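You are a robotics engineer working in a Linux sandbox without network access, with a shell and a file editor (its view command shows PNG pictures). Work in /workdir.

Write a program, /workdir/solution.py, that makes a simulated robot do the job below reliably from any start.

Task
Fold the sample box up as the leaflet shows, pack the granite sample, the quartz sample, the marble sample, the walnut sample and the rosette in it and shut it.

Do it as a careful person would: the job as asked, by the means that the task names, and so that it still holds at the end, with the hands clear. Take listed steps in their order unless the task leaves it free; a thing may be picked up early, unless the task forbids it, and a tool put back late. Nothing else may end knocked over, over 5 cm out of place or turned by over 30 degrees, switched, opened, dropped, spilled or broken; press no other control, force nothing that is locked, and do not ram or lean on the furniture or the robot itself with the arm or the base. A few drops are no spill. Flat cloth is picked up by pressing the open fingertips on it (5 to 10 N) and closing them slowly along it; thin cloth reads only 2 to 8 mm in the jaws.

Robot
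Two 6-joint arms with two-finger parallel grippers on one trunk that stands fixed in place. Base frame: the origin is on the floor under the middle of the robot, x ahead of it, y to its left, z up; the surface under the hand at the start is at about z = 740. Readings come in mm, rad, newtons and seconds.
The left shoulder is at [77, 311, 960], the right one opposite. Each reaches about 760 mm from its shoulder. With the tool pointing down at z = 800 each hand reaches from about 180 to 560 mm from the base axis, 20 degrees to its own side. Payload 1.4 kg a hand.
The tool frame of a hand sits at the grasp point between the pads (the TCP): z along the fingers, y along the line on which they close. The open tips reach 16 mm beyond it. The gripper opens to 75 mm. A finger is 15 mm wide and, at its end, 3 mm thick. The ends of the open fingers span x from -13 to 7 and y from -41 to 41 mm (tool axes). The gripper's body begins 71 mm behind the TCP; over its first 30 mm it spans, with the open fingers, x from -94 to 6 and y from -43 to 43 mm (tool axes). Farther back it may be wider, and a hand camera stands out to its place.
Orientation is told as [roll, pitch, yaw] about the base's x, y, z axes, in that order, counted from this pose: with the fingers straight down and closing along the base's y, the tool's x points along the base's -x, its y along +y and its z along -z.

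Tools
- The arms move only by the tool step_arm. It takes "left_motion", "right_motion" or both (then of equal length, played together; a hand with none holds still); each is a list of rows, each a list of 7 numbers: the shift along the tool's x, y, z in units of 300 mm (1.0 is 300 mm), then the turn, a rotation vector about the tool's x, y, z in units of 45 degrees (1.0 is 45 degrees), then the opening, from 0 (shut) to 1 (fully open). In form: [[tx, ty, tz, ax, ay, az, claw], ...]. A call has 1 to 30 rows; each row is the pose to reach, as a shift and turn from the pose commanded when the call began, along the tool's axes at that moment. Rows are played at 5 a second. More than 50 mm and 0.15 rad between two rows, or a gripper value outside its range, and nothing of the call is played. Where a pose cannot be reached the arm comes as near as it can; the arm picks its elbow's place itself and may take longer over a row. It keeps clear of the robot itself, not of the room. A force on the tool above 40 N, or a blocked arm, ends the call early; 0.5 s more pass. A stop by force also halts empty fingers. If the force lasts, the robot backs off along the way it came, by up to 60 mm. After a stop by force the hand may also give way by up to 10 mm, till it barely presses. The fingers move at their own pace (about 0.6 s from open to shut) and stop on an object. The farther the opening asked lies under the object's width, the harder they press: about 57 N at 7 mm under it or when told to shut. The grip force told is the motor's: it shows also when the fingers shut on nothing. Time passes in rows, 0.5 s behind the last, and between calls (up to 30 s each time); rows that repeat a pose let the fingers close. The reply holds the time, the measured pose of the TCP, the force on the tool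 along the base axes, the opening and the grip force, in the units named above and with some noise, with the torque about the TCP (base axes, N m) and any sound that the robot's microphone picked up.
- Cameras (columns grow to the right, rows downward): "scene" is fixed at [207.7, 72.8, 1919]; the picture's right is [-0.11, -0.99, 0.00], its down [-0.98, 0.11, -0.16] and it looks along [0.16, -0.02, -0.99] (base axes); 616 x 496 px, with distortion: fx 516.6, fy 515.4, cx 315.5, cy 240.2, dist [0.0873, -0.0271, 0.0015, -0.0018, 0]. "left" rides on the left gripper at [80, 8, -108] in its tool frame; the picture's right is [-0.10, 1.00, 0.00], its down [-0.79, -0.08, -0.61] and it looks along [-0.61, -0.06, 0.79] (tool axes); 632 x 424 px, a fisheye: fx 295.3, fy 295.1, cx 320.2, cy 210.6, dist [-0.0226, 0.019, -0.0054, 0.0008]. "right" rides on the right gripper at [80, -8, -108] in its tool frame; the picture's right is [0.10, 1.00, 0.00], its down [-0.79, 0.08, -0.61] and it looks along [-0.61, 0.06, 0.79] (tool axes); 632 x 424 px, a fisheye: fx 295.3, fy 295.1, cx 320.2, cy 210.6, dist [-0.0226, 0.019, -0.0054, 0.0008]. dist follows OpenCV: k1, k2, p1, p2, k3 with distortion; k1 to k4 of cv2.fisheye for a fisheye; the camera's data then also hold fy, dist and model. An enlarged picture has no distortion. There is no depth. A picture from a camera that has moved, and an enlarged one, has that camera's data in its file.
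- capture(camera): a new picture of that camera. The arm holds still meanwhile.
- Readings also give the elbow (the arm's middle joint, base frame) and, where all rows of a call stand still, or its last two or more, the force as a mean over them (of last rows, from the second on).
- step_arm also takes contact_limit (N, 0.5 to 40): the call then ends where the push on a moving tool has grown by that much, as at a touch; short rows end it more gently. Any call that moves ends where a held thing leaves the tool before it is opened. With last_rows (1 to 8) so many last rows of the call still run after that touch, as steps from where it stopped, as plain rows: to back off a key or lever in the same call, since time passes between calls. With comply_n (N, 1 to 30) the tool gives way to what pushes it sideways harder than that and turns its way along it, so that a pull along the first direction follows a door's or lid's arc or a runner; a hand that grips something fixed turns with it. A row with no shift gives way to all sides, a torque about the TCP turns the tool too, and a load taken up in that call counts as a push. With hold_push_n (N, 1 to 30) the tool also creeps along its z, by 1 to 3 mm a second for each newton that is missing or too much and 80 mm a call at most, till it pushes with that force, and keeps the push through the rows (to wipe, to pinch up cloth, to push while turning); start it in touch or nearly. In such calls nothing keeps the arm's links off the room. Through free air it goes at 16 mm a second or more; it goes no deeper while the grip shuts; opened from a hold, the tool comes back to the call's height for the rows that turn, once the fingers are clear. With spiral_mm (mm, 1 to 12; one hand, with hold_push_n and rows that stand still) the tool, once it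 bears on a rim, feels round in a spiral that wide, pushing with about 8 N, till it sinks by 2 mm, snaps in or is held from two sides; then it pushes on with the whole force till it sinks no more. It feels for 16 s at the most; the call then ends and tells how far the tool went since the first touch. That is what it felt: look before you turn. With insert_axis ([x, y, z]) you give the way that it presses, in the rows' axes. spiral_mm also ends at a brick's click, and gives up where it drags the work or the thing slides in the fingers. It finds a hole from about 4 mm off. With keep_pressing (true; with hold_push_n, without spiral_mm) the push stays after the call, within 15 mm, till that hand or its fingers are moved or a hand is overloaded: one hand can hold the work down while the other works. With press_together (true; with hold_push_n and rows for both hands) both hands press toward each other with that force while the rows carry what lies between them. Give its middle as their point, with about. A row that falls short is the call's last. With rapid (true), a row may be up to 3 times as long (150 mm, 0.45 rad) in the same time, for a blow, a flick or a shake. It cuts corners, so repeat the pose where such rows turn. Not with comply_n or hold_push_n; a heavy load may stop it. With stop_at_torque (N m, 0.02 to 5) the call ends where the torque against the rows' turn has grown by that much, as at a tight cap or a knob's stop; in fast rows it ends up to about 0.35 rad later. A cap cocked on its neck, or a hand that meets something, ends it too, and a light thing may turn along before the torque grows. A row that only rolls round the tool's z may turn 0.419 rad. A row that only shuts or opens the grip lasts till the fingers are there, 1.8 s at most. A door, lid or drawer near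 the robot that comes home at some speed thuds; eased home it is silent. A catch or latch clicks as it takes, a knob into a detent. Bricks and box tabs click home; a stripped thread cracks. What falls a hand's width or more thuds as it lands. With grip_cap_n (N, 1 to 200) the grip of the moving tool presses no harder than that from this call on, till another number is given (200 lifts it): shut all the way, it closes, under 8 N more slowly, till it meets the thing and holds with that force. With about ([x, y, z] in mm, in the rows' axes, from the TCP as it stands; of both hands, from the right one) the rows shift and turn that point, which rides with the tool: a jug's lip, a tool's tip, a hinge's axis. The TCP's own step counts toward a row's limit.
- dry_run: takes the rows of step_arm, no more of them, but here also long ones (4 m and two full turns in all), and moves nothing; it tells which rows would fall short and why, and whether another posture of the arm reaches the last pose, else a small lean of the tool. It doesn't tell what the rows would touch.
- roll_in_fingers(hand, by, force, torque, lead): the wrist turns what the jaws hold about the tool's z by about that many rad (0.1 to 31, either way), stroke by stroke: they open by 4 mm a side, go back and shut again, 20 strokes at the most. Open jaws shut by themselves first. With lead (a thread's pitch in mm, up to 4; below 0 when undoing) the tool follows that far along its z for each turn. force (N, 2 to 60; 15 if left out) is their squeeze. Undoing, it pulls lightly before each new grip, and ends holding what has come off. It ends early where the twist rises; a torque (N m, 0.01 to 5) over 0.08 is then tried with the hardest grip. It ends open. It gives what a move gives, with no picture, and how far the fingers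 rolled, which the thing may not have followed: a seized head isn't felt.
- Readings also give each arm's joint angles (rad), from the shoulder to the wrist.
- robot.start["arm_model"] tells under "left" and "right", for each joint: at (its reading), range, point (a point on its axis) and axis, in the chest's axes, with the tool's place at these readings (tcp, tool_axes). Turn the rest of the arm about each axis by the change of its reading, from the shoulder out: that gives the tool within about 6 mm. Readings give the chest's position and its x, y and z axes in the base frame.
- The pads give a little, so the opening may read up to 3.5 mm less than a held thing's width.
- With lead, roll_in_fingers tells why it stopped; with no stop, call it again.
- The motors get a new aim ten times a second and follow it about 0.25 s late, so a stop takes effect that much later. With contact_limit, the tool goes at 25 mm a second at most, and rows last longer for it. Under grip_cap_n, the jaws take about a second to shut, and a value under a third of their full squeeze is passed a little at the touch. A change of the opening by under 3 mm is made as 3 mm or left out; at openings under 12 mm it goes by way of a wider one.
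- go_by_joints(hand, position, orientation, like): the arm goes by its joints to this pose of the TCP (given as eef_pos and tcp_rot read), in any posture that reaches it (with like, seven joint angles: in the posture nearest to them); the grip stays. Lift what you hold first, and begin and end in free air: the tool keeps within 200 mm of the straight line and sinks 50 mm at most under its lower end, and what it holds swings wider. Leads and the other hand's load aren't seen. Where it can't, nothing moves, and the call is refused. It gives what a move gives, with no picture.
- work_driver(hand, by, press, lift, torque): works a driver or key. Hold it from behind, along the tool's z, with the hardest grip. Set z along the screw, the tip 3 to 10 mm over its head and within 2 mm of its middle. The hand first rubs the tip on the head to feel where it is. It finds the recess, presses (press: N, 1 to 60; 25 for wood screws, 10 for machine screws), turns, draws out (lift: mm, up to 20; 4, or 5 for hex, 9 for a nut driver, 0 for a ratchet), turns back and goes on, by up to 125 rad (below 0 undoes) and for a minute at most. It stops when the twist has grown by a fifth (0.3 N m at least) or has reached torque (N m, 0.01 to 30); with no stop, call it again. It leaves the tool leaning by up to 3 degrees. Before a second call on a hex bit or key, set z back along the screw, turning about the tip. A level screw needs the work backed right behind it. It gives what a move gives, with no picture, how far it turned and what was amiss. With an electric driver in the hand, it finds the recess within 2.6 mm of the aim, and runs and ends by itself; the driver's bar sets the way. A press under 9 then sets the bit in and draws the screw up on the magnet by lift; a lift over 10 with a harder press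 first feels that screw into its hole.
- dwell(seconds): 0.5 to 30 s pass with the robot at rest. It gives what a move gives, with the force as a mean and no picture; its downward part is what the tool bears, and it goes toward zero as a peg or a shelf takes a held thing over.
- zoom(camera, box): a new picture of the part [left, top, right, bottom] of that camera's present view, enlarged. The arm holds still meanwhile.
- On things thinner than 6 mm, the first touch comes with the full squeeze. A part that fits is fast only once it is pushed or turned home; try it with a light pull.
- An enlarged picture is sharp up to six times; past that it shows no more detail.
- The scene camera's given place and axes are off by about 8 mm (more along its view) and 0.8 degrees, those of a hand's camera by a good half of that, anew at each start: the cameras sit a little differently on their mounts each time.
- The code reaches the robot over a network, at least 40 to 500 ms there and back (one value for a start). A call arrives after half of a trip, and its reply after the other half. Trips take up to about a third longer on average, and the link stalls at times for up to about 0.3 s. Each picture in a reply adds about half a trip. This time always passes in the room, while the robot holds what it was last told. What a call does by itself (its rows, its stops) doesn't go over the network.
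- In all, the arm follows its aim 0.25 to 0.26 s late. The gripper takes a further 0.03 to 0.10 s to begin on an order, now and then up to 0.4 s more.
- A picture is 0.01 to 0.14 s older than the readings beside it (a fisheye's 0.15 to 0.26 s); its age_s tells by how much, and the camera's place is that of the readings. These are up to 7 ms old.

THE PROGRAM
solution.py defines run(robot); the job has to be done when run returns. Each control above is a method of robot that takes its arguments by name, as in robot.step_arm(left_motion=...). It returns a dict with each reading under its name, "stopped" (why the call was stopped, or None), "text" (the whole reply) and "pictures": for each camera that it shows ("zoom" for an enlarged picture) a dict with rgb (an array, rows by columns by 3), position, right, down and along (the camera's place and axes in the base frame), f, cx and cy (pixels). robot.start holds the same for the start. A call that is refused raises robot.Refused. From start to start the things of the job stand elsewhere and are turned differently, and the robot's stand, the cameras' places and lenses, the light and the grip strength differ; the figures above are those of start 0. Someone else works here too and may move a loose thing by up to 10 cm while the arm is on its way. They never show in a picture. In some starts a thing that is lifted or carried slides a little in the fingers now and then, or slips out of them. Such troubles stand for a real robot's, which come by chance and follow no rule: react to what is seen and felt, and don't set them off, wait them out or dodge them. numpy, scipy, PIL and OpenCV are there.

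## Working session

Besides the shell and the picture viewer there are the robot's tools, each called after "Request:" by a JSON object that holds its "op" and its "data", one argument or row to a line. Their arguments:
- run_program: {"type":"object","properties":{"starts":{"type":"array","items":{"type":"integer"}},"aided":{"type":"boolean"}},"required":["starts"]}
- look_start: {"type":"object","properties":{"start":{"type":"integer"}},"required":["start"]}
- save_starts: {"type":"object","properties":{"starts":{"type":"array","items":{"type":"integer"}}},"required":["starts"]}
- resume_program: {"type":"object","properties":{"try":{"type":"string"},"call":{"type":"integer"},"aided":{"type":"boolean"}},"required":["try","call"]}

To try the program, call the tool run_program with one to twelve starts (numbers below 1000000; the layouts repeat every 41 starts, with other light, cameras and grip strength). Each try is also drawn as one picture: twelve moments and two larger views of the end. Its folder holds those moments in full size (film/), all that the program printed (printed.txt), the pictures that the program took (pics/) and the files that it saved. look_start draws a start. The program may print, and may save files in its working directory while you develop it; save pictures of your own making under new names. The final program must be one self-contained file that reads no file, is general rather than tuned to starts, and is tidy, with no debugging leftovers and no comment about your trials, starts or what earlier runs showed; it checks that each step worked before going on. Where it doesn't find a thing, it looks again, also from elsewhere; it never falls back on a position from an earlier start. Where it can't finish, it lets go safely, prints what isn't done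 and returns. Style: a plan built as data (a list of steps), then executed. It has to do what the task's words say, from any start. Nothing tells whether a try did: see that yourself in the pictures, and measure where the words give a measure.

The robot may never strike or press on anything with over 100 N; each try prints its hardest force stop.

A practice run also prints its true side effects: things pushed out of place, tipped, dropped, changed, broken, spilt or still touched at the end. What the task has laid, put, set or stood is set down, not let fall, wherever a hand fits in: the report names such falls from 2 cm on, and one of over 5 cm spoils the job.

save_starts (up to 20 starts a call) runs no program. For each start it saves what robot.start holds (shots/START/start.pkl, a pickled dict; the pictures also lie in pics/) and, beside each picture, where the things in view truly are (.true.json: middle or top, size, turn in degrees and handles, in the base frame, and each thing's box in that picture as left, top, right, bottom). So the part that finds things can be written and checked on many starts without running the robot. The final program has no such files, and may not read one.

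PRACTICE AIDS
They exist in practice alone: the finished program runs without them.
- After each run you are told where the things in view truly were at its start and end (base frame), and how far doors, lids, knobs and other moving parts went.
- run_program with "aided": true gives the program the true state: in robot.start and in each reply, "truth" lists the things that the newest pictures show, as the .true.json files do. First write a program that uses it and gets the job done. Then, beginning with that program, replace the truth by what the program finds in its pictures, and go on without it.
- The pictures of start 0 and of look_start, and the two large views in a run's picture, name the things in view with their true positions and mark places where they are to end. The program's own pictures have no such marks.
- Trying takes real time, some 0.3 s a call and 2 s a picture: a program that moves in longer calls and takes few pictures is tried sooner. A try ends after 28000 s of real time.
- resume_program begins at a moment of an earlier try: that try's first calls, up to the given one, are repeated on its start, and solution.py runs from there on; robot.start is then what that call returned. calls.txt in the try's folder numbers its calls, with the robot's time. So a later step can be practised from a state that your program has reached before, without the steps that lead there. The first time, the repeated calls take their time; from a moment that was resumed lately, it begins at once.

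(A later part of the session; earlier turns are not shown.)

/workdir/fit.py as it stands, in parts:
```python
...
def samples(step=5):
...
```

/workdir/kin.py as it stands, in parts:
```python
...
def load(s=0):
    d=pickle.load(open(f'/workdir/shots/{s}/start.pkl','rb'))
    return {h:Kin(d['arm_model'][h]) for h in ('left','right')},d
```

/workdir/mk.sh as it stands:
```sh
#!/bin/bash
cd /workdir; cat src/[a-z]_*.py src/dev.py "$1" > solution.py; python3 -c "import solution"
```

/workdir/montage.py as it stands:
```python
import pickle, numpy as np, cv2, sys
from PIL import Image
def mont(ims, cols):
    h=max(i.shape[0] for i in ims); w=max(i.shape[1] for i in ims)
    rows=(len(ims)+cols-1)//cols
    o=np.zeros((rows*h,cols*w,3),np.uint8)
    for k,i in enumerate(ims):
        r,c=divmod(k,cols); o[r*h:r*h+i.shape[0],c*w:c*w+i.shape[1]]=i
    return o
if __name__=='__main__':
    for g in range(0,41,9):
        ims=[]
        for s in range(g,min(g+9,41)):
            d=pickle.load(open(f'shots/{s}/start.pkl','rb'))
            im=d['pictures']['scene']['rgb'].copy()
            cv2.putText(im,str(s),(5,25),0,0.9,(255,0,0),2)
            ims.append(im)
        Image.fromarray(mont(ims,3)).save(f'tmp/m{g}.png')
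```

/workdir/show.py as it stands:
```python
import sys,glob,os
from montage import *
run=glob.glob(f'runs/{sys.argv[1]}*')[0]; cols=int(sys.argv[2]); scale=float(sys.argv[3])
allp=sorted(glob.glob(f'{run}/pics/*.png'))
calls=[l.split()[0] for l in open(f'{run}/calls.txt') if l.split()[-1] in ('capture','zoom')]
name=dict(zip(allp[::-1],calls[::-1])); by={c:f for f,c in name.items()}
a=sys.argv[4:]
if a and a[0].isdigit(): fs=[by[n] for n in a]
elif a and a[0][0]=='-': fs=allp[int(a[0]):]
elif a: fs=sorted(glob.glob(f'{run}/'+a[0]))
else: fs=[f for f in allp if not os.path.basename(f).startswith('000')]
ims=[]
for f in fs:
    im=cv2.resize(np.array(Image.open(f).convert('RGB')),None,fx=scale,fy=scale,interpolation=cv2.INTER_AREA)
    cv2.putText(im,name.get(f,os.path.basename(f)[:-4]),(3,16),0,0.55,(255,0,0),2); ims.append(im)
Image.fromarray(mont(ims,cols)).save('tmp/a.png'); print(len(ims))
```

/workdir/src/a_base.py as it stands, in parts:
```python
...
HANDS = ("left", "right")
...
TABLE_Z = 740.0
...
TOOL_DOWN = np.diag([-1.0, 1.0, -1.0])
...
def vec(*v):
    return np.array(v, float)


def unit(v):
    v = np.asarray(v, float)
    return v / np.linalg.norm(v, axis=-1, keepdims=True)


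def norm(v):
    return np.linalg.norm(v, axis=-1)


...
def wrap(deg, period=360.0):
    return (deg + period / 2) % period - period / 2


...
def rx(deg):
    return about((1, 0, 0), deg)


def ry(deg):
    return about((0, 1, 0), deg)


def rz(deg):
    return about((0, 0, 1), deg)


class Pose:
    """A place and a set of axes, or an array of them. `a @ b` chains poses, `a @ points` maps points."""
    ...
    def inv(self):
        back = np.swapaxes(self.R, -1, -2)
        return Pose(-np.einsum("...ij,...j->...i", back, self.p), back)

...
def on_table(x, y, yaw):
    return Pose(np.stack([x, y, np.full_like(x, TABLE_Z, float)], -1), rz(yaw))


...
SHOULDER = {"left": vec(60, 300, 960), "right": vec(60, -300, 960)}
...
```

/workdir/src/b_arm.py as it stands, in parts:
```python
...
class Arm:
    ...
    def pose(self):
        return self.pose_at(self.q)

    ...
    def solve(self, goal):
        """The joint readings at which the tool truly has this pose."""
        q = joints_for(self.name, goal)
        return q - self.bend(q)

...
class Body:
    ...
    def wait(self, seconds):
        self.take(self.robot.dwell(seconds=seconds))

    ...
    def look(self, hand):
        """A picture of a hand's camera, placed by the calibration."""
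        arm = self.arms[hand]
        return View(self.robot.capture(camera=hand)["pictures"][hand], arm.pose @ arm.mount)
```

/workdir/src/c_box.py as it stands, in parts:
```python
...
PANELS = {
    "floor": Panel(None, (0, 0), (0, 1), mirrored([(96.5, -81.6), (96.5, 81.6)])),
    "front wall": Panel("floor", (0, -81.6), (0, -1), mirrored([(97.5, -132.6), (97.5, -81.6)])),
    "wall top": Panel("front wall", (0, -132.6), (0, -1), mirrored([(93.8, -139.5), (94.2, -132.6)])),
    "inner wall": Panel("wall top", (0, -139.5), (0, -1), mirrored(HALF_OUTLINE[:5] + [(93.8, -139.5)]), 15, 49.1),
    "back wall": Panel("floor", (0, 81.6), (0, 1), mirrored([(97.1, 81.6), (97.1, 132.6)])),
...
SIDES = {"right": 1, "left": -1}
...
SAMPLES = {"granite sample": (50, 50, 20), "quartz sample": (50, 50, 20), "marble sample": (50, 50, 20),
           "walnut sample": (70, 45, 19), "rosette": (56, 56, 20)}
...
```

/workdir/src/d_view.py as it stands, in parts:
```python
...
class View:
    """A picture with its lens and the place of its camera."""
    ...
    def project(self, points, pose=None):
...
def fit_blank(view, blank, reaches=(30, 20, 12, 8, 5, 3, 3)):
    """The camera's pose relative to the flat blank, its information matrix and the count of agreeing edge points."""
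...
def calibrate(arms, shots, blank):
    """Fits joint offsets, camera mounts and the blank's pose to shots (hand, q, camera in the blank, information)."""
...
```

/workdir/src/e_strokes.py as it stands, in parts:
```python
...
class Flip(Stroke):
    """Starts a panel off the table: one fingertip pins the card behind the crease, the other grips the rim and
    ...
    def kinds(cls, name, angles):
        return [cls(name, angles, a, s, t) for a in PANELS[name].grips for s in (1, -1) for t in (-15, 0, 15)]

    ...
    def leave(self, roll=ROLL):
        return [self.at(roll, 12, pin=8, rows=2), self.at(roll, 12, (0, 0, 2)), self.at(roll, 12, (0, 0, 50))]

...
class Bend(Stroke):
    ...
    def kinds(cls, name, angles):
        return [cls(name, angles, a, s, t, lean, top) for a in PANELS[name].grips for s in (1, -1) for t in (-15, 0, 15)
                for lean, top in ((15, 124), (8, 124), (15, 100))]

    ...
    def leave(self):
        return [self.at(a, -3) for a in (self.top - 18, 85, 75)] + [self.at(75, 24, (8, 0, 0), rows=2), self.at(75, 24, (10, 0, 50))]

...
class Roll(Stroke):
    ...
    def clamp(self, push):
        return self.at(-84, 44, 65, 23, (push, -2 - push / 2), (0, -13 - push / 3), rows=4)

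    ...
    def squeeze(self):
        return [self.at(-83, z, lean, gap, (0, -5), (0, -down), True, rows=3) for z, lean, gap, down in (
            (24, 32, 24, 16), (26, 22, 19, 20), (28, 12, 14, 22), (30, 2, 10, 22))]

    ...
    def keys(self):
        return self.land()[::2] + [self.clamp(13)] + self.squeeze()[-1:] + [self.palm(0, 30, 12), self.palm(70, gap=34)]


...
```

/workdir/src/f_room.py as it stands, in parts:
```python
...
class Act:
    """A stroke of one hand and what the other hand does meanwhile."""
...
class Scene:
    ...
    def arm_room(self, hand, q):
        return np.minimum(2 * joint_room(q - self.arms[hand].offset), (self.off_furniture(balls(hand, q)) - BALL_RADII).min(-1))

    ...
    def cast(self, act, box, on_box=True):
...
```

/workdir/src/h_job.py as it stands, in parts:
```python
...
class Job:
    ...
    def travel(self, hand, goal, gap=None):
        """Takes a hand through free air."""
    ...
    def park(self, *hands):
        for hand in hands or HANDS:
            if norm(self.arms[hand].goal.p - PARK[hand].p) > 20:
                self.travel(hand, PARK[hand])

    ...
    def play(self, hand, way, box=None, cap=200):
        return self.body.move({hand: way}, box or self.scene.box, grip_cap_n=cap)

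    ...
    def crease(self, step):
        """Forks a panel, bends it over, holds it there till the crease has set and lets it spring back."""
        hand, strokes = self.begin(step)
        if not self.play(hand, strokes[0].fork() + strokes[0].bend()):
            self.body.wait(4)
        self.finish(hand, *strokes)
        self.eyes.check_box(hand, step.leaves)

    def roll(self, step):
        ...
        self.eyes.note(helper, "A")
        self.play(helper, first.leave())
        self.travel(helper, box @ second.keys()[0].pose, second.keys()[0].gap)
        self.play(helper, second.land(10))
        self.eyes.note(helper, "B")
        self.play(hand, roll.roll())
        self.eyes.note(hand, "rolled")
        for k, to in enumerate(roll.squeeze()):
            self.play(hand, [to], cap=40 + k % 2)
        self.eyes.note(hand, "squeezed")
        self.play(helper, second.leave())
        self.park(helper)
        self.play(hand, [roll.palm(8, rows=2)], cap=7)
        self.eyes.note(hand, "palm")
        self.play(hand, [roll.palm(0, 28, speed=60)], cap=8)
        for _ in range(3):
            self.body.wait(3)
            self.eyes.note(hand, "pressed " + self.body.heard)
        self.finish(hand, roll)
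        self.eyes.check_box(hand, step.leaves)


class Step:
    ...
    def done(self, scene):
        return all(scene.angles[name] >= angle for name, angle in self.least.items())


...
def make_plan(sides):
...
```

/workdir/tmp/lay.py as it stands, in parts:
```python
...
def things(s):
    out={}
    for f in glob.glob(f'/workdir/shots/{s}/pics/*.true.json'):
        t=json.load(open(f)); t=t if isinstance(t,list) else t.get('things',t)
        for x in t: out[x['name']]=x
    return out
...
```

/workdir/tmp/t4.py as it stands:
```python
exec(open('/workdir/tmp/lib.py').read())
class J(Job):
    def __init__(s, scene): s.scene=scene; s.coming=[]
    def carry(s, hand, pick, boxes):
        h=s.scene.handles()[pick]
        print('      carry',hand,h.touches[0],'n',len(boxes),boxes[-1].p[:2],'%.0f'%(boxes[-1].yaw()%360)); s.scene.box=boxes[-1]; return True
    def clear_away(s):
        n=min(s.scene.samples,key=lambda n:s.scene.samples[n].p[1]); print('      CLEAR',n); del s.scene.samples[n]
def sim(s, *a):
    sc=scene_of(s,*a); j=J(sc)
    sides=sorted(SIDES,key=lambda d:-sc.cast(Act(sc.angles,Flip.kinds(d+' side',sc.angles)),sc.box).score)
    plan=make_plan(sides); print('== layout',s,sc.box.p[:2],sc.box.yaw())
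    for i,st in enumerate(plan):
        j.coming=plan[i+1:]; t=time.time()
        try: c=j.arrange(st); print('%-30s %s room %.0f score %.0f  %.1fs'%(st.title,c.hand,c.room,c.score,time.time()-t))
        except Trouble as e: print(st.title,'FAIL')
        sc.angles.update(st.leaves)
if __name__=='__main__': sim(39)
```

```bash
cd /workdir && python3 - <<'E'
e=open('src/e_strokes.py').read()
e=e.replace("[self.clamp(13)] + self.squeeze()[-1:] + [","[self.clamp(13)] + self.squeeze()[::3] + [")
open('src/e_strokes.py','w').write(e)
h=open('src/h_job.py').read()
h=h.replace('''            self.play(hand, [to], cap=40 + k % 2)
        self.eyes.note(hand, "squeezed")
        self.play(helper, second.leave())
        self.park(helper)
''','''            self.play(hand, [to], cap=40 + k % 2)
            if k == 0:
                self.play(helper, second.leave())
                self.park(helper)
            self.eyes.note(hand, "squeezed")
''')
open('src/h_job.py','w').write(h)
E
python3 tmp/t5.py | head -5
cat > src/dev.py <<'E'


# ---- development helpers
import pickle, os, time
np.set_printoptions(precision=1, suppress=True, linewidth=200)
SHORT = {'right side': 'RS', 'left side': 'LS', 'right front ear': 'RFE', 'left front ear': 'LFE', 'right back ear': 'RBE', 'left back ear': 'LBE',
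         'front wall': 'FW', 'wall top': 'WT', 'inner wall': 'IW', 'back wall': 'BW', 'lid': 'LID', 'lid flap': 'FLAP', 'right lid wing': 'RW', 'left lid wing': 'LW'}
def truth_line(reply):
    o = []
    for t in reply.get('truth', []):
        n = t['name'][11:]
        if t['name'] == 'sample box': o.insert(0, 'box %s y%d t%s' % ([int(c) for c in t['centre']], t['yaw'] % 360, t['tilt']))
        elif n in SHORT and abs(t['now']) > 1.5: o.append('%s=%.0f' % (SHORT[n], t['now']))
    return ' '.join(o)
class Counter:
    def __init__(self, robot, n=0):
        self._r, self.n, self.start, self.Refused = robot, n, robot.start, robot.Refused
    def __getattr__(self, name):
        def call(**kw):
            try:
                r = getattr(self._r, name)(**kw)
            finally:
                self.n += 1
            self.last = r
            odd = [l for l in r['text'].split('\n') if name in ('step_arm', 'go_by_joints', 'dwell') and not l.startswith(('time_s', 'left_', 'right_', 'chest ')) and 'joints allow a turn' not in l and 'stops so far' not in l]
            if odd or r['stopped']: print('  <%d %s: %s | %s>' % (self.n, name, r['stopped'], ' / '.join(odd)[:250]))
            return r
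        return call
class _P(pickle.Pickler):
    def persistent_id(self, o):
        if isinstance(o, Counter): return 'robot'
        if (isinstance(o, type) or callable(o)) and globals().get(getattr(o, '__name__', '')) is o and getattr(o, '__module__', '') == __name__: return o.__name__
def save_state(job, note='', *things):
    robot = job.body.robot; coming, job.coming = job.coming, []
    _P(open('state_%d.pkl' % robot.n, 'wb')).dump((job,) + things); job.coming = coming
    print('[state %d t=%.0f] %s' % (robot.n, robot.last.get('time_s', -1), note))
def load_state(robot, run, call):
    robot = Counter(robot, call); robot.last = robot.start
    class U(pickle.Unpickler):
        def persistent_load(self, i): return robot if i == 'robot' else globals()[i]
    out = U(open('/workdir/runs/%s/state_%d.pkl' % (run, call), 'rb')).load()
    return out if len(out) > 1 else out[0]
def tip(job, h, point=(0, 0, 16)):
    a, F = job.arms[h], job.scene.box
    return '%s tip %s goal %s F %s w %.1f g %.0f' % (h[0], F.inv() @ (a.pose @ point), F.inv() @ (a.goal @ point), F.R.T @ a.force, a.width, a.grip)
class TruthEyes:
    def __init__(self, body, scene):
        self.body, self.scene, self.fix, self.now, self.B = body, scene, Pose(), {}, None
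        self.read(body.robot.start); self.use()
    def read(self, r):
        T = {t['name']: t for t in r['truth']}
        self.now.update({n[11:]: t['now'] for n, t in T.items() if 'now' in t})
        self.things = {n: T[n] for n in SAMPLES if n in T}
        if 'sample box' not in T: return
        a, b = [(0, 0)], [T['sample box']['centre'][:2]]
        for n in ('right side', 'left side', 'front wall', 'back wall'):
            if 'sample box ' + n in T: a.append(PANELS[n].crease[:2]); b.append(T['sample box ' + n]['pivot'][:2])
        a, b = np.array(a, float), np.array(b, float)
        yaw = T['sample box']['yaw']
        if len(a) >= 4:
            za, zb = (a - a.mean(0)) @ (1, 1j), (b - b.mean(0)) @ (1, 1j)
            yaw = yaw + 0.7 * wrap(np.degrees(np.angle((zb * za.conj()).sum())) - yaw)
        p = b.mean(0) - rz(yaw)[:2, :2] @ a.mean(0)
        self.B = on_table(p[0], p[1], yaw)
    def use(self):
        self.scene.box = self.fix @ self.B; self.scene.angles.update(self.now)
        for n, t in self.things.items():
            if t['centre'][2] < 751.5: self.scene.samples[n] = self.fix @ on_table(*t['centre'][:2], t['yaw'])
    def log(self, h, note, quiet=False):
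        body = self.body; v = body.look(h); r = body.robot.last; a = body.arms[h]
        before = (self.scene.box.p, self.scene.box.R, dict(self.scene.angles))
        self.read(r); B = self.fix @ self.B
        if not quiet: print('#%d %s %s: %s' % (body.robot.n, h, note, truth_line(r)))
        pickle.dump(dict(picture=r['pictures'][h], pose=(v.pose.p, v.pose.R), q=a.q, width=a.width, hand=h, note=note, truth=r['truth'], now=dict(self.now), before=before,
                         B=(B.p, B.R), fix=(self.fix.p, self.fix.R), tools={k: (b.pose.p, b.pose.R, b.width, b.q + b.offset) for k, b in body.arms.items()}), open('look_%03d.pkl' % body.robot.n, 'wb'))
        return v
    def check_box(self, h, expected=None):
        self.log(h, str(expected or 'hover'), not expected); self.use()
    def check_sample(self, h, name):
        self.log(h, name, True); self.use()
    def note(self, h, text, w=230):
        if not NOTES: return
        r = self.body.robot.zoom(camera=h, box=[320 - w, 424 - w * 1.34, 320 + w, 424]); self.read(r)
        print('#%d %s %s: %s' % (self.body.robot.n, h, text, truth_line(r)))
    def snap(self, note='', size=450, at=(0, 0, 20)):
        v, B = self.view, self.B
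        u = v.project(B @ vec(*at)); w = size * v.focal[0] / np.linalg.norm(B.p - v.pose.p) / 2
        r = self.body.robot.zoom(camera='scene', box=[float(np.clip(c, 0, m)) for c, m in zip((u[0] - w, u[1] - w * .8, u[0] + w, u[1] + w * .8), (616, 496, 616, 496))])
        print('#%d %s: %s' % (self.body.robot.n, note, truth_line(r))); self.read(r)
NOTES = True
def dev_calibrate(job):
    body, blank, shots = job.body, job.scene.box, []
    job.park()
    for h in HANDS:
        arm = body.arms[h]
        c = blank.p
        az = np.degrees(np.arctan2(c[1] - SHOULDER[h][1], c[0] - 60))
        for roll, pitch, spin, dist in ((0, -5, 0, 300), (-25, -10, 30, 230), (25, -20, 80, 260), (-20, 10, 95, 300), (0, -30, 0, 280), (25, -10, -30, 230), (20, 10, -95, 300), (-25, -20, -80, 260)):
            R = rz(az) @ rx(roll) @ ry(pitch) @ rz(spin) @ TOOL_DOWN
            best = None
            for k in range(8):
                d = R @ unit([-0.45, 0, 0.89])
                cam = c - d * dist - rz(az) @ vec(20 * k, 0, 0)
                P = Pose(cam - R @ vec(80, 0, -108), R)
                P.p[2] = max(P.p[2], 830)
                if job.scene.arm_room(h, arm.solve(P)) > 6: best = P; break
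            if best is None: continue
            job.travel(h, best); body.wait(0.5)
            seen, H, n = fit_blank(job.eyes.log(h, 'cal', True), blank)
            if n > 60: shots.append((h, arm.q.copy(), seen, H))
        job.park(h)
    place, miss = calibrate(body.arms, shots, blank)
    print('cal', len(shots), miss, place.p, place.yaw(), [a.offset for a in body.arms.values()])
    job.eyes.fix = place @ blank.inv(); job.eyes.use()
def dev_job(robot, edge, leaf):
    job = Job(Counter(robot)); job.eyes = TruthEyes(job.body, job.scene); job.eyes.view = View(robot.start['pictures']['scene'])
    job.scene.edge, job.scene.leaflet = edge, Pose((leaf[0], leaf[1], TABLE_Z), rz(leaf[2]) @ ry(-60))
    dev_calibrate(job)
    sc = job.scene
    job.sides = sorted(SIDES, key=lambda d: -sc.cast(Act(sc.angles, Flip.kinds(d + ' side', sc.angles)), sc.box).score)
    return job
def dev_run(job, first=0, last=None):
    plan = make_plan(job.sides)
    for i, step in list(enumerate(plan))[first:last]:
        job.coming = plan[i + 1:]
        save_state(job, 'before step %d %s' % (i, step.title))
        for _ in range(step.tries):
            if step.done(job.scene): break
            step.do(job, step)
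        if not step.done(job.scene):
            print('FAILED', step.title); break
    save_state(job, 'end')
E
cat > exp/e30.py <<'E'
def run(robot):
    job = dev_job(robot, 195, (639, -178, 4))
    dev_run(job)
    job.park(); job.eyes.snap('end')
E
./mk.sh exp/e30.py
```

```text
400 -60 150:--99 165:--99 180:--99 195:l17 210:l22 225:--99 240:--99 255:--99 270:--99 285:--99
350 -30 150:--99 165:l8 180:l14 195:l17 210:--99 225:--99 240:--99 255:--99 270:--99 285:--99
380 0 150:--99 165:l3 180:l17 195:l17 210:l11 225:--99 240:--99 255:--99 270:--99 285:--99
420 60 150:--99 165:--99 180:l-9 195:l-50 210:l-50 225:l-50 240:--99 255:--99 270:--99 285:--99
350 -100 150:--99 165:--99 180:l9 195:l20 210:--99 225:--99 240:--99 255:--99 270:--99 285:--99
```

Request:
{"op": "run_program", "data": {
  "starts": [39],
  "aided": true
}}

```text
start 39: the program ran to its end; ended at 1110 s after 524 calls; force stops 1, the hardest at 40 N; side effects: none; picture: runs/054_start39/film.png
truly, at the start (base frame, mm): sample box middle [420.0, -113.0, 741.0], turned -165.0 degrees; granite sample middle [377.0, 186.0, 750.0], turned 70.0 degrees; sample box inside top [420.0, -114.0, 743.0], turned -165.0 degrees; quartz sample middle [477.0, 130.0, 750.0], turned -102.0 degrees; marble sample middle [259.0, 308.0, 750.0], turned 135.0 degrees; walnut sample middle [607.0, 226.0, 749.0], turned -94.0 degrees; rosette middle [506.0, 245.0, 750.0], turned -142.0 degrees; sample box right front ear middle [275.0, -39.0, 741.0], turned to -0.0 degrees (shut 90.0, open 0.0); sample box inner wall middle [378.0, 47.0, 741.0], turned to -0.0 degrees (shut 90.0, open 0.0); sample box right side middle [301.0, -143.0, 741.0], turned to 0.0 degrees (shut 90.0, open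 0.0); sample box front wall middle [393.0, -9.0, 741.0], turned to -0.0 degrees (shut 90.0, open 0.0); sample box wall top middle [386.0, 19.0, 741.0], turned to -0.0 degrees (shut 90.0, open 0.0); sample box left front ear middle [511.0, 22.0, 741.0], turned to -0.0 degrees (shut 90.0, open 0.0); sample box right back ear middle [328.0, -246.0, 741.0], turned to 0.0 degrees (shut 90.0, open 0.0); sample box back wall middle [447.0, -216.0, 741.0], turned to -0.0 degrees (shut 90.0, open 0.0); sample box left side middle [538.0, -82.0, 741.0], turned to 0.0 degrees (shut 90.0, open 0.0)
truly, at the end (base frame, mm): sample box middle [370.0, 155.0, 765.0], turned 173.0 degrees; granite sample middle [377.0, 186.0, 750.0], turned 70.0 degrees; sample box inside top [370.0, 153.0, 766.0], turned 173.0 degrees; quartz sample middle [477.0, 130.0, 750.0], turned -102.0 degrees; marble sample middle [259.0, 308.0, 750.0], turned 135.0 degrees; walnut sample middle [607.0, 226.0, 749.0], turned -94.0 degrees; rosette middle [506.0, 245.0, 750.0], turned -142.0 degrees; sample box right front ear middle [301.0, 242.0, 813.0], turned to 73.0 degrees (shut 90.0, open 0.0); sample box wall top middle [380.0, 258.0, 833.0], turned to 31.0 degrees (shut 90.0, open 0.0); sample box inner wall middle [376.0, 234.0, 843.0], turned to 70.0 degrees (shut 90.0, open 0.0); sample box front wall middle [380.0, 246.0, 807.0], turned to 48.8 degrees (shut 90.0, open 0.0); sample box left front ear middle [454.0, 222.0, 821.0], turned to 73.0 degrees (shut 90.0, open 0.0); sample box right side middle [265.0, 163.0, 784.0], turned to 72.9 degrees (shut 90.0, open 0.0); sample box lid flap middle [333.0, -133.0, 766.0], turned to 69.3 degrees (shut 90.0, open 0.0); sample box left side middle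 [471.0, 137.0, 795.0], turned to 72.9 degrees (shut 90.0, open 0.0); sample box right back ear middle [278.0, 70.0, 771.0], turned to 61.4 degrees (shut 90.0, open 0.0)
truly, parts that move: sample box right front ear turns from 90 (shut) to 0 (open) degrees: -0 at the start, -0.1 to 110.5 on the way, 73 at the end; sample box inner wall turns from 90 (shut) to 0 (open) degrees: -0 at the start, -0 to 124.6 on the way, 70 at the end; sample box right side turns from 90 (shut) to 0 (open) degrees: 0 at the start, 0 to 123.3 on the way, 72.9 at the end; sample box front wall turns from 90 (shut) to 0 (open) degrees: -0 at the start, -0.2 to 90.6 on the way, 48.8 at the end; sample box wall top turns from 90 (shut) to 0 (open) degrees: -0 at the start, -9 to 59 on the way, 31 at the end; sample box left front ear turns from 90 (shut) to 0 (open) degrees: -0 at the start, -0 to 120.3 on the way, 73 at the end; sample box right back ear turns from 90 (shut) to 0 (open) degrees: 0 at the start, 0 to 109.3 on the way, 61.4 at the end; sample box back wall turns from 90 (shut) to 0 (open) degrees: -0 at the start, -0.3 to 44 on the way, 0.5 at the end
BW=12
#464 left squeezed: box [355, -11, 761] y191 t14 IW=92 LFE=120 FW=85 LS=73 RFE=108 RS=76 LBE=62 BW=14
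#466 left palm: box [298, -83, 774] y192 t24 IW=88 WT=3 LFE=79 FW=64 LS=70 RFE=79 RS=71 LBE=62 BW=24
  <467 step_arm: stopped in row 6 (left hand): the held thing left the tool; the commanded pose is now the measured one | stopped in row 6 (left hand): the held thing left the tool; the commanded pose is now the measured one>
#469 left pressed : box [290, -109, 742] y191 t0 IW=57 WT=-2 FW=44 LFE=67 RFE=68 LS=69 RS=70 FLAP=70 LBE=62
#471 left pressed : box [290, -109, 742] y191 t0 IW=57 WT=-2 FW=44 LFE=67 RFE=68 LS=69 RS=70 FLAP=70 LBE=62
#473 left pressed : box [290, -109, 742] y191 t0 IW=57 FW=44 LFE=67 RFE=68 LS=69 RS=70 FLAP=70 LBE=62
#475 left {'front wall': 90, 'wall top': 85, 'inner wall': 95, 'right side': 89, 'left side': 89}: box [298, -118, 741] y196 t0 IW=64 LFE=67 FW=24 RFE=64 LS=69 RS=70 RW=70 FLAP=70
#490 left beak: box [381, -87, 741] y197 t0 IW=64 FW=87 LS=66 LFE=96 LBE=62 RFE=96 BW=3 RBE=62
#495 right A: box [380, -88, 742] y197 t0 LS=92 FW=90 IW=71 LFE=90 RFE=106 LBE=61 RS=67
#499 right B: box [380, -88, 741] y197 t0 WT=3 FW=90 IW=91 RBE=62 RS=92 LFE=90 RFE=90 LS=78
#501 left rolled: box [380, -88, 741] y197 t0 WT=8 IW=98 FW=90 RBE=62 RS=92 LFE=91 RFE=90 LS=80
#505 left squeezed: box [380, -88, 742] y197 t0 WT=10 IW=122 FW=90 LFE=90 RFE=90 LS=84 RS=84 LBE=61 RBE=62
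#507 left squeezed: box [380, -88, 742] y197 t0 WT=23 IW=122 FW=90 LFE=90 RFE=90 LS=85 RS=85 LBE=61 RBE=62
#509 left squeezed: box [380, -88, 742] y197 t0 WT=38 IW=125 FW=90 LFE=90 RFE=90 LS=87 RS=87 LBE=61 RBE=62
#511 left squeezed: box [380, -88, 744] y197 t1 WT=55 IW=123 FW=91 LFE=90 RFE=90 LS=87 RS=87 LBE=61 RBE=62
#513 left palm: box [327, -105, 762] y198 t12 FW=90 IW=120 WT=58 LFE=90 RFE=90 LS=88 RS=88 LBE=61 RBE=62
#516 left pressed : box [327, -106, 764] y198 t14 FW=90 IW=120 WT=59 LFE=90 RFE=90 LS=88 RS=88 LBE=61 RBE=62
#518 left pressed : box [327, -106, 764] y198 t14 FW=90 IW=120 WT=59 LFE=90 RFE=90 LS=88 RS=88 LBE=61 RBE=62
#520 left pressed : box [327, -106, 765] y198 t14 FW=90 IW=120 WT=59 LFE=90 RFE=90 LS=88 RS=88 LBE=61 RBE=62
#522 left {'front wall': 90, 'wall top': 85, 'inner wall': 95, 'right side': 89, 'left side': 89}: box [321, -86, 783] y197 t17 IW=101 FW=88 WT=40 LFE=89 RFE=89 LS=87 RS=87 LBE=61 RBE=62
FAILED roll the inner wall in
[state 522 t=-1] end
#524 end: box [370, 155, 765] y173 t14 RFE=73 WT=31 IW=70 FW=49 LFE=73 RS=73 FLAP=69 LS=73 RBE=61
```

```bash
cd /workdir; cut -c1-190 runs/054_start39/printed.txt | sed -n 1,95p
```

```text
cal 13 [3.  2.1 1.6 2.  1.3 3.6 2.5 1.7 2.5 2.5 2.  3.3 3.1] [ 416.6 -108.4  740. ] -164.9478643149481 [array([ 0.4, -0.2,  0.1,  1.4, -1.2,  0.4]), array([ 0. , -0.5,  0.5, -0.5, -1.3, -0.5
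[state 43 t=55] before step 0 fold the right side up
#51 right {'right side': 16}: box [418, -113, 742] y195 t0 RS=10
  <54 step_arm: stopped in row 5 (right hand): the force on the tool passed its limit at 40 N (the readings are from after the stop); the commanded pose is now the measured one | stopped in 
#56 right {'right side': 16}: box [418, -113, 742] y195 t0 RS=10
#66 right {'right side': 16}: box [416, -113, 742] y195 t0 RS=18
[state 66 t=-1] before step 1 fold the right side up
#72 right {'right side': 70}: box [417, -112, 742] y195 t0 RS=71
[state 72 t=-1] before step 2 fold the left side up
#85 right {'left side': 16}: box [357, -181, 742] y195 t0 LS=3 RS=70
#93 right {'left side': 16}: box [356, -182, 742] y195 t0 LS=5 RS=70
#101 right {'left side': 16}: box [357, -182, 742] y195 t0 LS=13 RS=70
  <107 step_arm: stopped in row 4 (right hand): the arm was blocked (hand on something outside); the commanded pose is now the measured one | stopped in row 4 (right hand): the arm was block
#109 right {'left side': 16}: box [356, -181, 742] y195 t0 LS=20 RS=70
[state 109 t=-1] before step 3 fold the left side up
#117 right {'left side': 70}: box [357, -182, 742] y195 t0 LS=70 RS=70
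[state 117 t=-1] before step 4 crease the inner wall
#125 right {'inner wall': 16}: box [357, -182, 742] y195 t0 IW=9 LS=70 RS=70
#133 right {'inner wall': 16}: box [356, -180, 742] y195 t0 IW=17 LS=70 RS=70
[state 133 t=-1] before step 5 crease the inner wall
#139 right {'inner wall': 70}: box [358, -184, 742] y195 t0 IW=64 LS=70 RS=70
[state 139 t=-1] before step 6 crease the right lid wing
#147 right {'right lid wing': 16}: box [358, -185, 742] y195 t0 RW=12 RS=70 LS=70
#155 right {'right lid wing': 16}: box [357, -185, 742] y195 t0 RW=20 RS=70 LS=70
[state 155 t=-1] before step 7 crease the right lid wing
#161 right {'right lid wing': 70}: box [362, -184, 742] y195 t0 RW=70 RS=70 LS=70
[state 161 t=-1] before step 8 crease the left lid wing
#169 right {'left lid wing': 16}: box [362, -184, 742] y195 t0 LW=10 LS=70 RW=70
#177 right {'left lid wing': 16}: box [363, -184, 742] y195 t0 LW=19 LS=70 RW=70
[state 177 t=-1] before step 9 crease the left lid wing
#183 right {'left lid wing': 70}: box [368, -186, 742] y195 t0 LW=71 RW=70 LS=70
[state 183 t=-1] before step 10 crease the lid flap
#191 right {'lid flap': 16}: box [368, -187, 742] y195 t0 FLAP=12 LW=71 RW=70 LS=70 RS=70
#199 right {'lid flap': 16}: box [368, -189, 742] y195 t0 FLAP=20 LW=71 RW=70 LS=70 RS=70
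[state 199 t=-1] before step 11 crease the lid flap
#205 right {'lid flap': 70}: box [368, -188, 742] y195 t0 FLAP=71 RW=70 LW=71 RS=70 LS=70
[state 205 t=-1] before step 12 fold the right front ear in
#221 left {'right front ear': 63}: box [456, -155, 742] y150 t0 RFE=63 LS=70 RS=71 IW=64 LFE=3
[state 221 t=-1] before step 13 fold the left front ear in
#238 left {'left front ear': 63}: box [368, -86, 742] y210 t0 LFE=63 LS=71 RS=71 IW=64
[state 238 t=-1] before step 14 fold the right back ear in
#250 right {'right back ear': 63}: box [368, -86, 742] y210 t0 RBE=63 LS=70 LFE=63 RS=71 IW=64 RW=70 RFE=63
[state 250 t=-1] before step 15 fold the left back ear in
#268 right {'left back ear': 63}: box [333, -86, 742] y166 t0 LBE=63 RFE=63 LS=71 LFE=62 RS=71 IW=64
[state 268 t=-1] before step 16 fold the back wall up
#279 right {'back wall': 27}: box [334, -87, 741] y167 t0 LW=71 RFE=63 LFE=62 FLAP=70 IW=64 RS=63
#290 right {'back wall': 27}: box [335, -88, 741] y168 t0 LW=71 RFE=63 LFE=62 FLAP=70 LID=-2 IW=64 RS=63
[state 290 t=-1] before step 17 fold the back wall up
#313 right {'back wall': 47}: box [411, -92, 741] y211 t0 RW=69 LFE=62 LS=63 RBE=63 IW=63 RFE=63 LBE=63
#324 right {'back wall': 47}: box [410, -92, 741] y211 t0 RW=68 LFE=62 LS=63 RBE=62 IW=63 RFE=63 LBE=63
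#335 right {'back wall': 47}: box [409, -92, 741] y210 t0 RW=70 LFE=62 LS=63 IW=63 RBE=62 FLAP=70 LID=-2
[state 335 t=-1] before step 18 fold the front wall up
  <342 step_arm: None | left hand out of reach, approached as far as the arm can: row 20 (row 20: the arm would meet the other arm; short by 6.0 mm and 0.035 rad)>
#346 left {'front wall': 36}: box [409, -92, 741] y210 t0 IW=53 LBE=63 LS=63 FW=30 BW=44 LFE=63 RFE=63 LW=67
[state 346 t=-1] before step 19 roll the inner wall in
  <355 step_arm: None | left hand out of reach, approached as far as the arm can: row 11 (row 11: the arm would meet the other arm; short by 10.0 mm and 0.017 rad)>
#356 left beak: box [409, -92, 741] y210 t0 IW=53 FW=65 LFE=76 LS=62 LBE=63 BW=44 RFE=76 RBE=62
#361 right A: box [423, -122, 756] y210 t8 LS=92 WT=-5 FW=41 IW=33 LFE=88 LBE=88 RFE=63 BW=36 RS=62
#365 right B: box [439, -128, 754] y211 t9 WT=-3 IW=28 RFE=89 RS=92 FW=40 LFE=64 RBE=88 LS=69 BW=33
#367 left rolled: box [451, -140, 750] y209 t6 RFE=89 RS=92 IW=52 LFE=63 FW=32 RBE=88 LS=62 BW=33
#371 left squeezed: box [447, -133, 741] y209 t0 IW=45 FW=24 LFE=62 RFE=63 LS=62 RS=71 LBE=62 BW=35
#373 left squeezed: box [447, -133, 741] y209 t0 IW=45 FW=24 LFE=62 RFE=63 LS=62 RS=71 LBE=62 BW=35
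#375 left squeezed: box [447, -133, 741] y209 t0 IW=45 LFE=62 FW=24 RFE=63 LS=62 RS=71 LBE=62 BW=35
  <376 step_arm: None | left hand out of reach, approached as far as the arm can: row 4 (row 4: joint 4 at its end (1 is at the shoulder); short by 8.0 mm and 0.017 rad)>
#377 left squeezed: box [447, -133, 741] y209 t0 LFE=62 IW=45 FW=24 LS=62 RFE=63 RS=71 LBE=62 BW=35
  <378 step_arm: None | left hand out of reach, approached as far as the arm can: row 1 (row 1: joint 4 at its end (1 is at the shoulder); short by 14.0 mm and 0.035 rad)>
#379 left palm: box [447, -133, 741] y209 t0 LFE=62 IW=45 FW=24 LS=62 RFE=63 RS=71 LBE=62 BW=35
#382 left pressed : box [446, -128, 742] y210 t0 LFE=62 IW=44 FW=12 RFE=63 LS=62 RS=71 LBE=62 BW=35
#384 left pressed : box [446, -128, 742] y210 t0 LFE=62 IW=44 FW=12 RFE=63 LS=62 RS=71 LBE=62 BW=35
#386 left pressed : box [446, -128, 742] y210 t0 LFE=62 IW=44 FW=12 RFE=63 LS=62 RS=71 LBE=62 BW=35
  <387 step_arm: None | left hand out of reach, approached as far as the arm can: row 8 (row 8: joint 4 at its end (1 is at the shoulder); short by 12.0 mm and 0.0 rad)>
#388 left {'front wall': 90, 'wall top': 85, 'inner wall': 95, 'right side': 89, 'left side': 89}: box [446, -128, 741] y210 t0 IW=44 LFE=62 FW=22 RFE=63 LS=62 RS=71 LBE=62 BW=35
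#403 left beak: box [392, -89, 741] y195 t0 IW=62 WT=3 FW=88 LS=64 LFE=99 LBE=62 BW=32 RFE=98 RBE=62
#408 right A: box [392, -90, 742] y194 t0 LS=92 WT=5 IW=67 FW=90 LFE=90 LBE=70 RFE=107 RS=67
#412 right B: box [393, -90, 741] y195 t0 WT=7 IW=92 RBE=62 FW=90 RS=92 LFE=90 RFE=90 LS=79
#414 left rolled: box [393, -90, 741] y195 t0 WT=13 IW=98 RBE=62 RS=92 FW=91 LFE=91 RFE=90 LS=81
#418 left squeezed: box [393, -90, 741] y195 t0 WT=24 IW=110 FW=90 LFE=91 RFE=90 LS=84 RS=86 LBE=63 RBE=62
#420 left squeezed: box [393, -90, 742] y195 t0 IW=115 WT=28 FW=89 LFE=90 RFE=90 LS=85 RS=85 LBE=63
#422 left squeezed: box [376, -34, 741] y195 t0 IW=109 FW=88 WT=20 LFE=89 RFE=89 LS=84 RS=84 LBE=62 BW=2
#424 left squeezed: box [376, -34, 741] y195 t0 IW=105 FW=87 WT=19 LFE=89 LS=84 RFE=89 RS=84 LBE=62 BW=2
#426 left palm: box [369, -32, 741] y196 t0 RS=71 RFE=72 FW=49 IW=65 WT=12 RBE=62 BW=3 LFE=71 LS=70
#429 left pressed : box [361, -32, 741] y197 t0 RS=71 RFE=71 FW=49 IW=65 WT=12 RBE=62 LFE=71 BW=4 LS=70
#431 left pressed : box [361, -32, 741] y197 t0 RS=71 RFE=71 FW=49 IW=65 WT=12 RBE=62 LFE=71 BW=4 LS=70
#433 left pressed : box [361, -32, 741] y197 t0 RS=71 RFE=71 FW=49 IW=65 WT=12 RBE=62 LFE=71 BW=4 LS=70
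#435 left {'front wall': 90, 'wall top': 85, 'inner wall': 95, 'right side': 89, 'left side': 89}: box [361, -32, 741] y197 t0 IW=65 RS=71 RFE=71 FW=49 WT=12 RBE=62 LFE=71 LS=70 BW=4
  <442 step_arm: None | left hand out of reach, approached as far as the arm can: row 9 (row 9: the arm would meet the other arm; short by 4.0 mm and 0.017 rad)>
#443 left beak: box [361, -32, 741] y197 t0 IW=62 WT=10 FW=75 LFE=83 LS=66 LBE=62 BW=4 RFE=83 RBE=62
#448 right A: box [367, -59, 749] y197 t3 LS=92 IW=95 WT=-9 LFE=88 FW=51 LBE=62 RFE=69 RS=64
#452 right B: box [374, -61, 748] y197 t3 RS=92 IW=94 WT=-6 LFE=69 FW=47 RBE=62 RFE=88 LS=69
#454 left rolled: box [386, -59, 755] y195 t6 RS=92 IW=94 WT=-2 LFE=77 FW=59 RBE=62 RFE=89 LS=68
#458 left squeezed: box [349, -23, 752] y193 t6 IW=93 LFE=93 FW=68 LS=68 RFE=82 RS=74 LBE=62 BW=6
#460 left squeezed: box [341, -4, 754] y192 t9 IW=93 LFE=105 FW=76 LS=69 RFE=94 RS=74 LBE=62 BW=10
#462 left squeezed: box [344, -2, 757] y191 t11 IW=92 LFE=115 FW=82 LS=71 RFE=103 RS=75 LBE=62 BW=12
#464 left squeezed: box [355, -11, 761] y191 t14 IW=92 LFE=120 FW=85 LS=73 RFE=108 RS=76 LBE=62 BW=14
#466 left palm: box [298, -83, 774] y192 t24 IW=88 WT=3 LFE=79 FW=64 LS=70 RFE=79 RS=71 LBE=62 BW=24
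```

```bash
cd /workdir && grep -n "capture" runs/054_start39/calls.txt | awk '{print $1}' | cut -d: -f2 | tr '\n' ' ' | cut -c150-600; python3 show.py 054 3 0.62 276 279 287 290 310 313 324 335 346
```

```text
 163 169 171 177 179 183 185 191 193 199 201 205 207 210 212 215 221 224 227 229 232 238 241 244 250 253 256 259 262 268 271 274 279 282 285 290 293 296 298 301 304 307 313 316 319 324 327 330 335 338 341 346 351 354 388 393 396 398 401 435 438 441 475 480 483 485 488 522 Traceback (most recent call last):
  File "/workdir/show.py", line 8, in <module>
    if a and a[0].isdigit(): fs=[by[n] for n in a]
                                 ~~^^^
KeyError: '276'
```

```bash
cd /workdir && python3 show.py 054 3 0.66 274 279 290 307 313 324 335 341 346
```

```text
9
```

View /workdir/tmp/a.png

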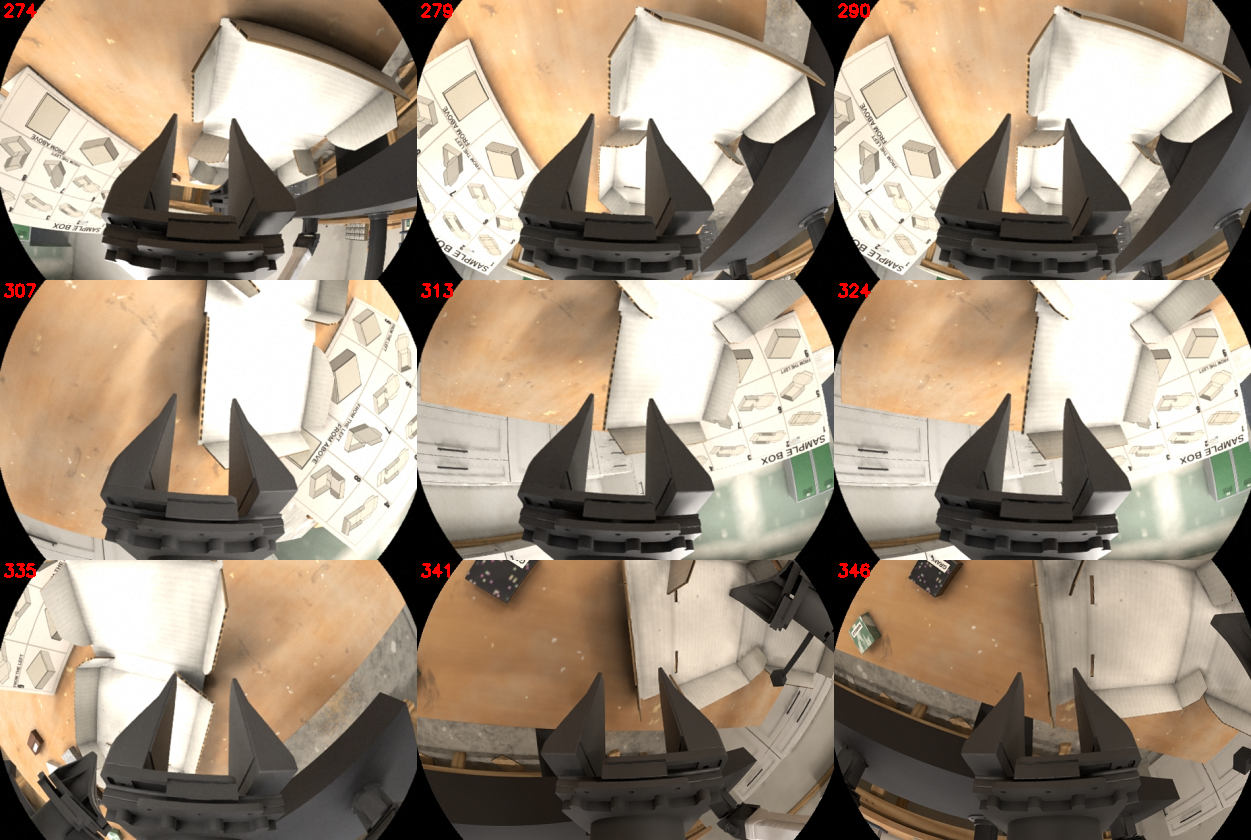

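```bash
cd /workdir && python3 - <<'E'
import pickle,glob
for n in (271,274,279,282,285,290,293,304,307,313,316,319,324,327,330,335,338,341,346,351,388,393,435):
    d=pickle.load(open('runs/054_start39/look_%03d.pkl'%n,'rb')); T={t['name'][11:]:t for t in d['truth']}
    print(n,d['hand'][0],[(k,T[k]['now'],[int(c) for c in T[k]['centre']]) for k in ('back wall','lid','right lid wing','left lid wing') if k in T])
E
python3 - <<'E'
import pickle
d=pickle.load(open('/workdir/runs/054_start39/look_346.pkl','rb'))
print([t for t in d['truth'] if 'back wall' in t['name']])
E
```

```text
271 l []
274 r [('left lid wing', 70.5, [377, -316, 760])]
279 r [('lid', -1.2, [289, -280, 794]), ('left lid wing', 70.8, [386, -298, 812])]
282 l [('back wall', 24.9, [310, -189, 752])]
285 r [('left lid wing', 70.8, [386, -298, 812])]
290 r [('lid', -2.4, [293, -281, 793]), ('left lid wing', 70.8, [390, -298, 812])]
293 r [('back wall', 25.3, [313, -190, 752]), ('left lid wing', 70.8, [390, -298, 812])]
304 l [('back wall', 10.9, [469, -183, 746])]
307 r [('right lid wing', 69.5, [439, -321, 783])]
313 r [('right lid wing', 68.6, [414, -287, 842])]
316 l [('back wall', 41.2, [463, -179, 758])]
319 r [('right lid wing', 68.6, [414, -287, 842])]
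324 r [('right lid wing', 67.8, [407, -283, 846])]
327 l [('back wall', 44.0, [461, -178, 759])]
330 r [('lid', 0.2, [498, -241, 830]), ('right lid wing', 67.8, [407, -283, 846])]
335 r [('lid', -1.7, [496, -244, 829]), ('right lid wing', 70.0, [406, -285, 844])]
338 r [('back wall', 44.0, [459, -179, 759]), ('lid', -1.7, [496, -244, 829]), ('left lid wing', 67.3, [578, -186, 844])]
341 l [('back wall', 44.0, [459, -179, 759])]
346 l [('back wall', 44.0, [459, -179, 759]), ('left lid wing', 67.3, [578, -186, 844])]
351 r [('back wall', 44.0, [459, -179, 759]), ('lid', -1.7, [496, -244, 828]), ('left lid wing', 67.3, [578, -186, 844])]
388 l [('back wall', 35.1, [497, -217, 756])]
393 r [('back wall', 35.1, [497, -217, 756]), ('lid', -1.3, [539, -290, 813]), ('right lid wing', 69.8, [450, -333, 831])]
435 l [('back wall', 3.6, [392, -135, 743])]
[{'name': 'sample box back wall', 'centre': [459.0, -179.0, 759.0], 'moves': 'turns', 'axis': [-0.87, -0.5, 0.0], 'pivot': [450.0, -163.0, 741.0], 'now': 44.0, 'shut_open': [90.0, 0.0]}]
```

```bash
cd /workdir && python3 show.py 054 4 0.5 403 414 418 420 422 501 505 507 509 511 513 516
```

```text
12
```

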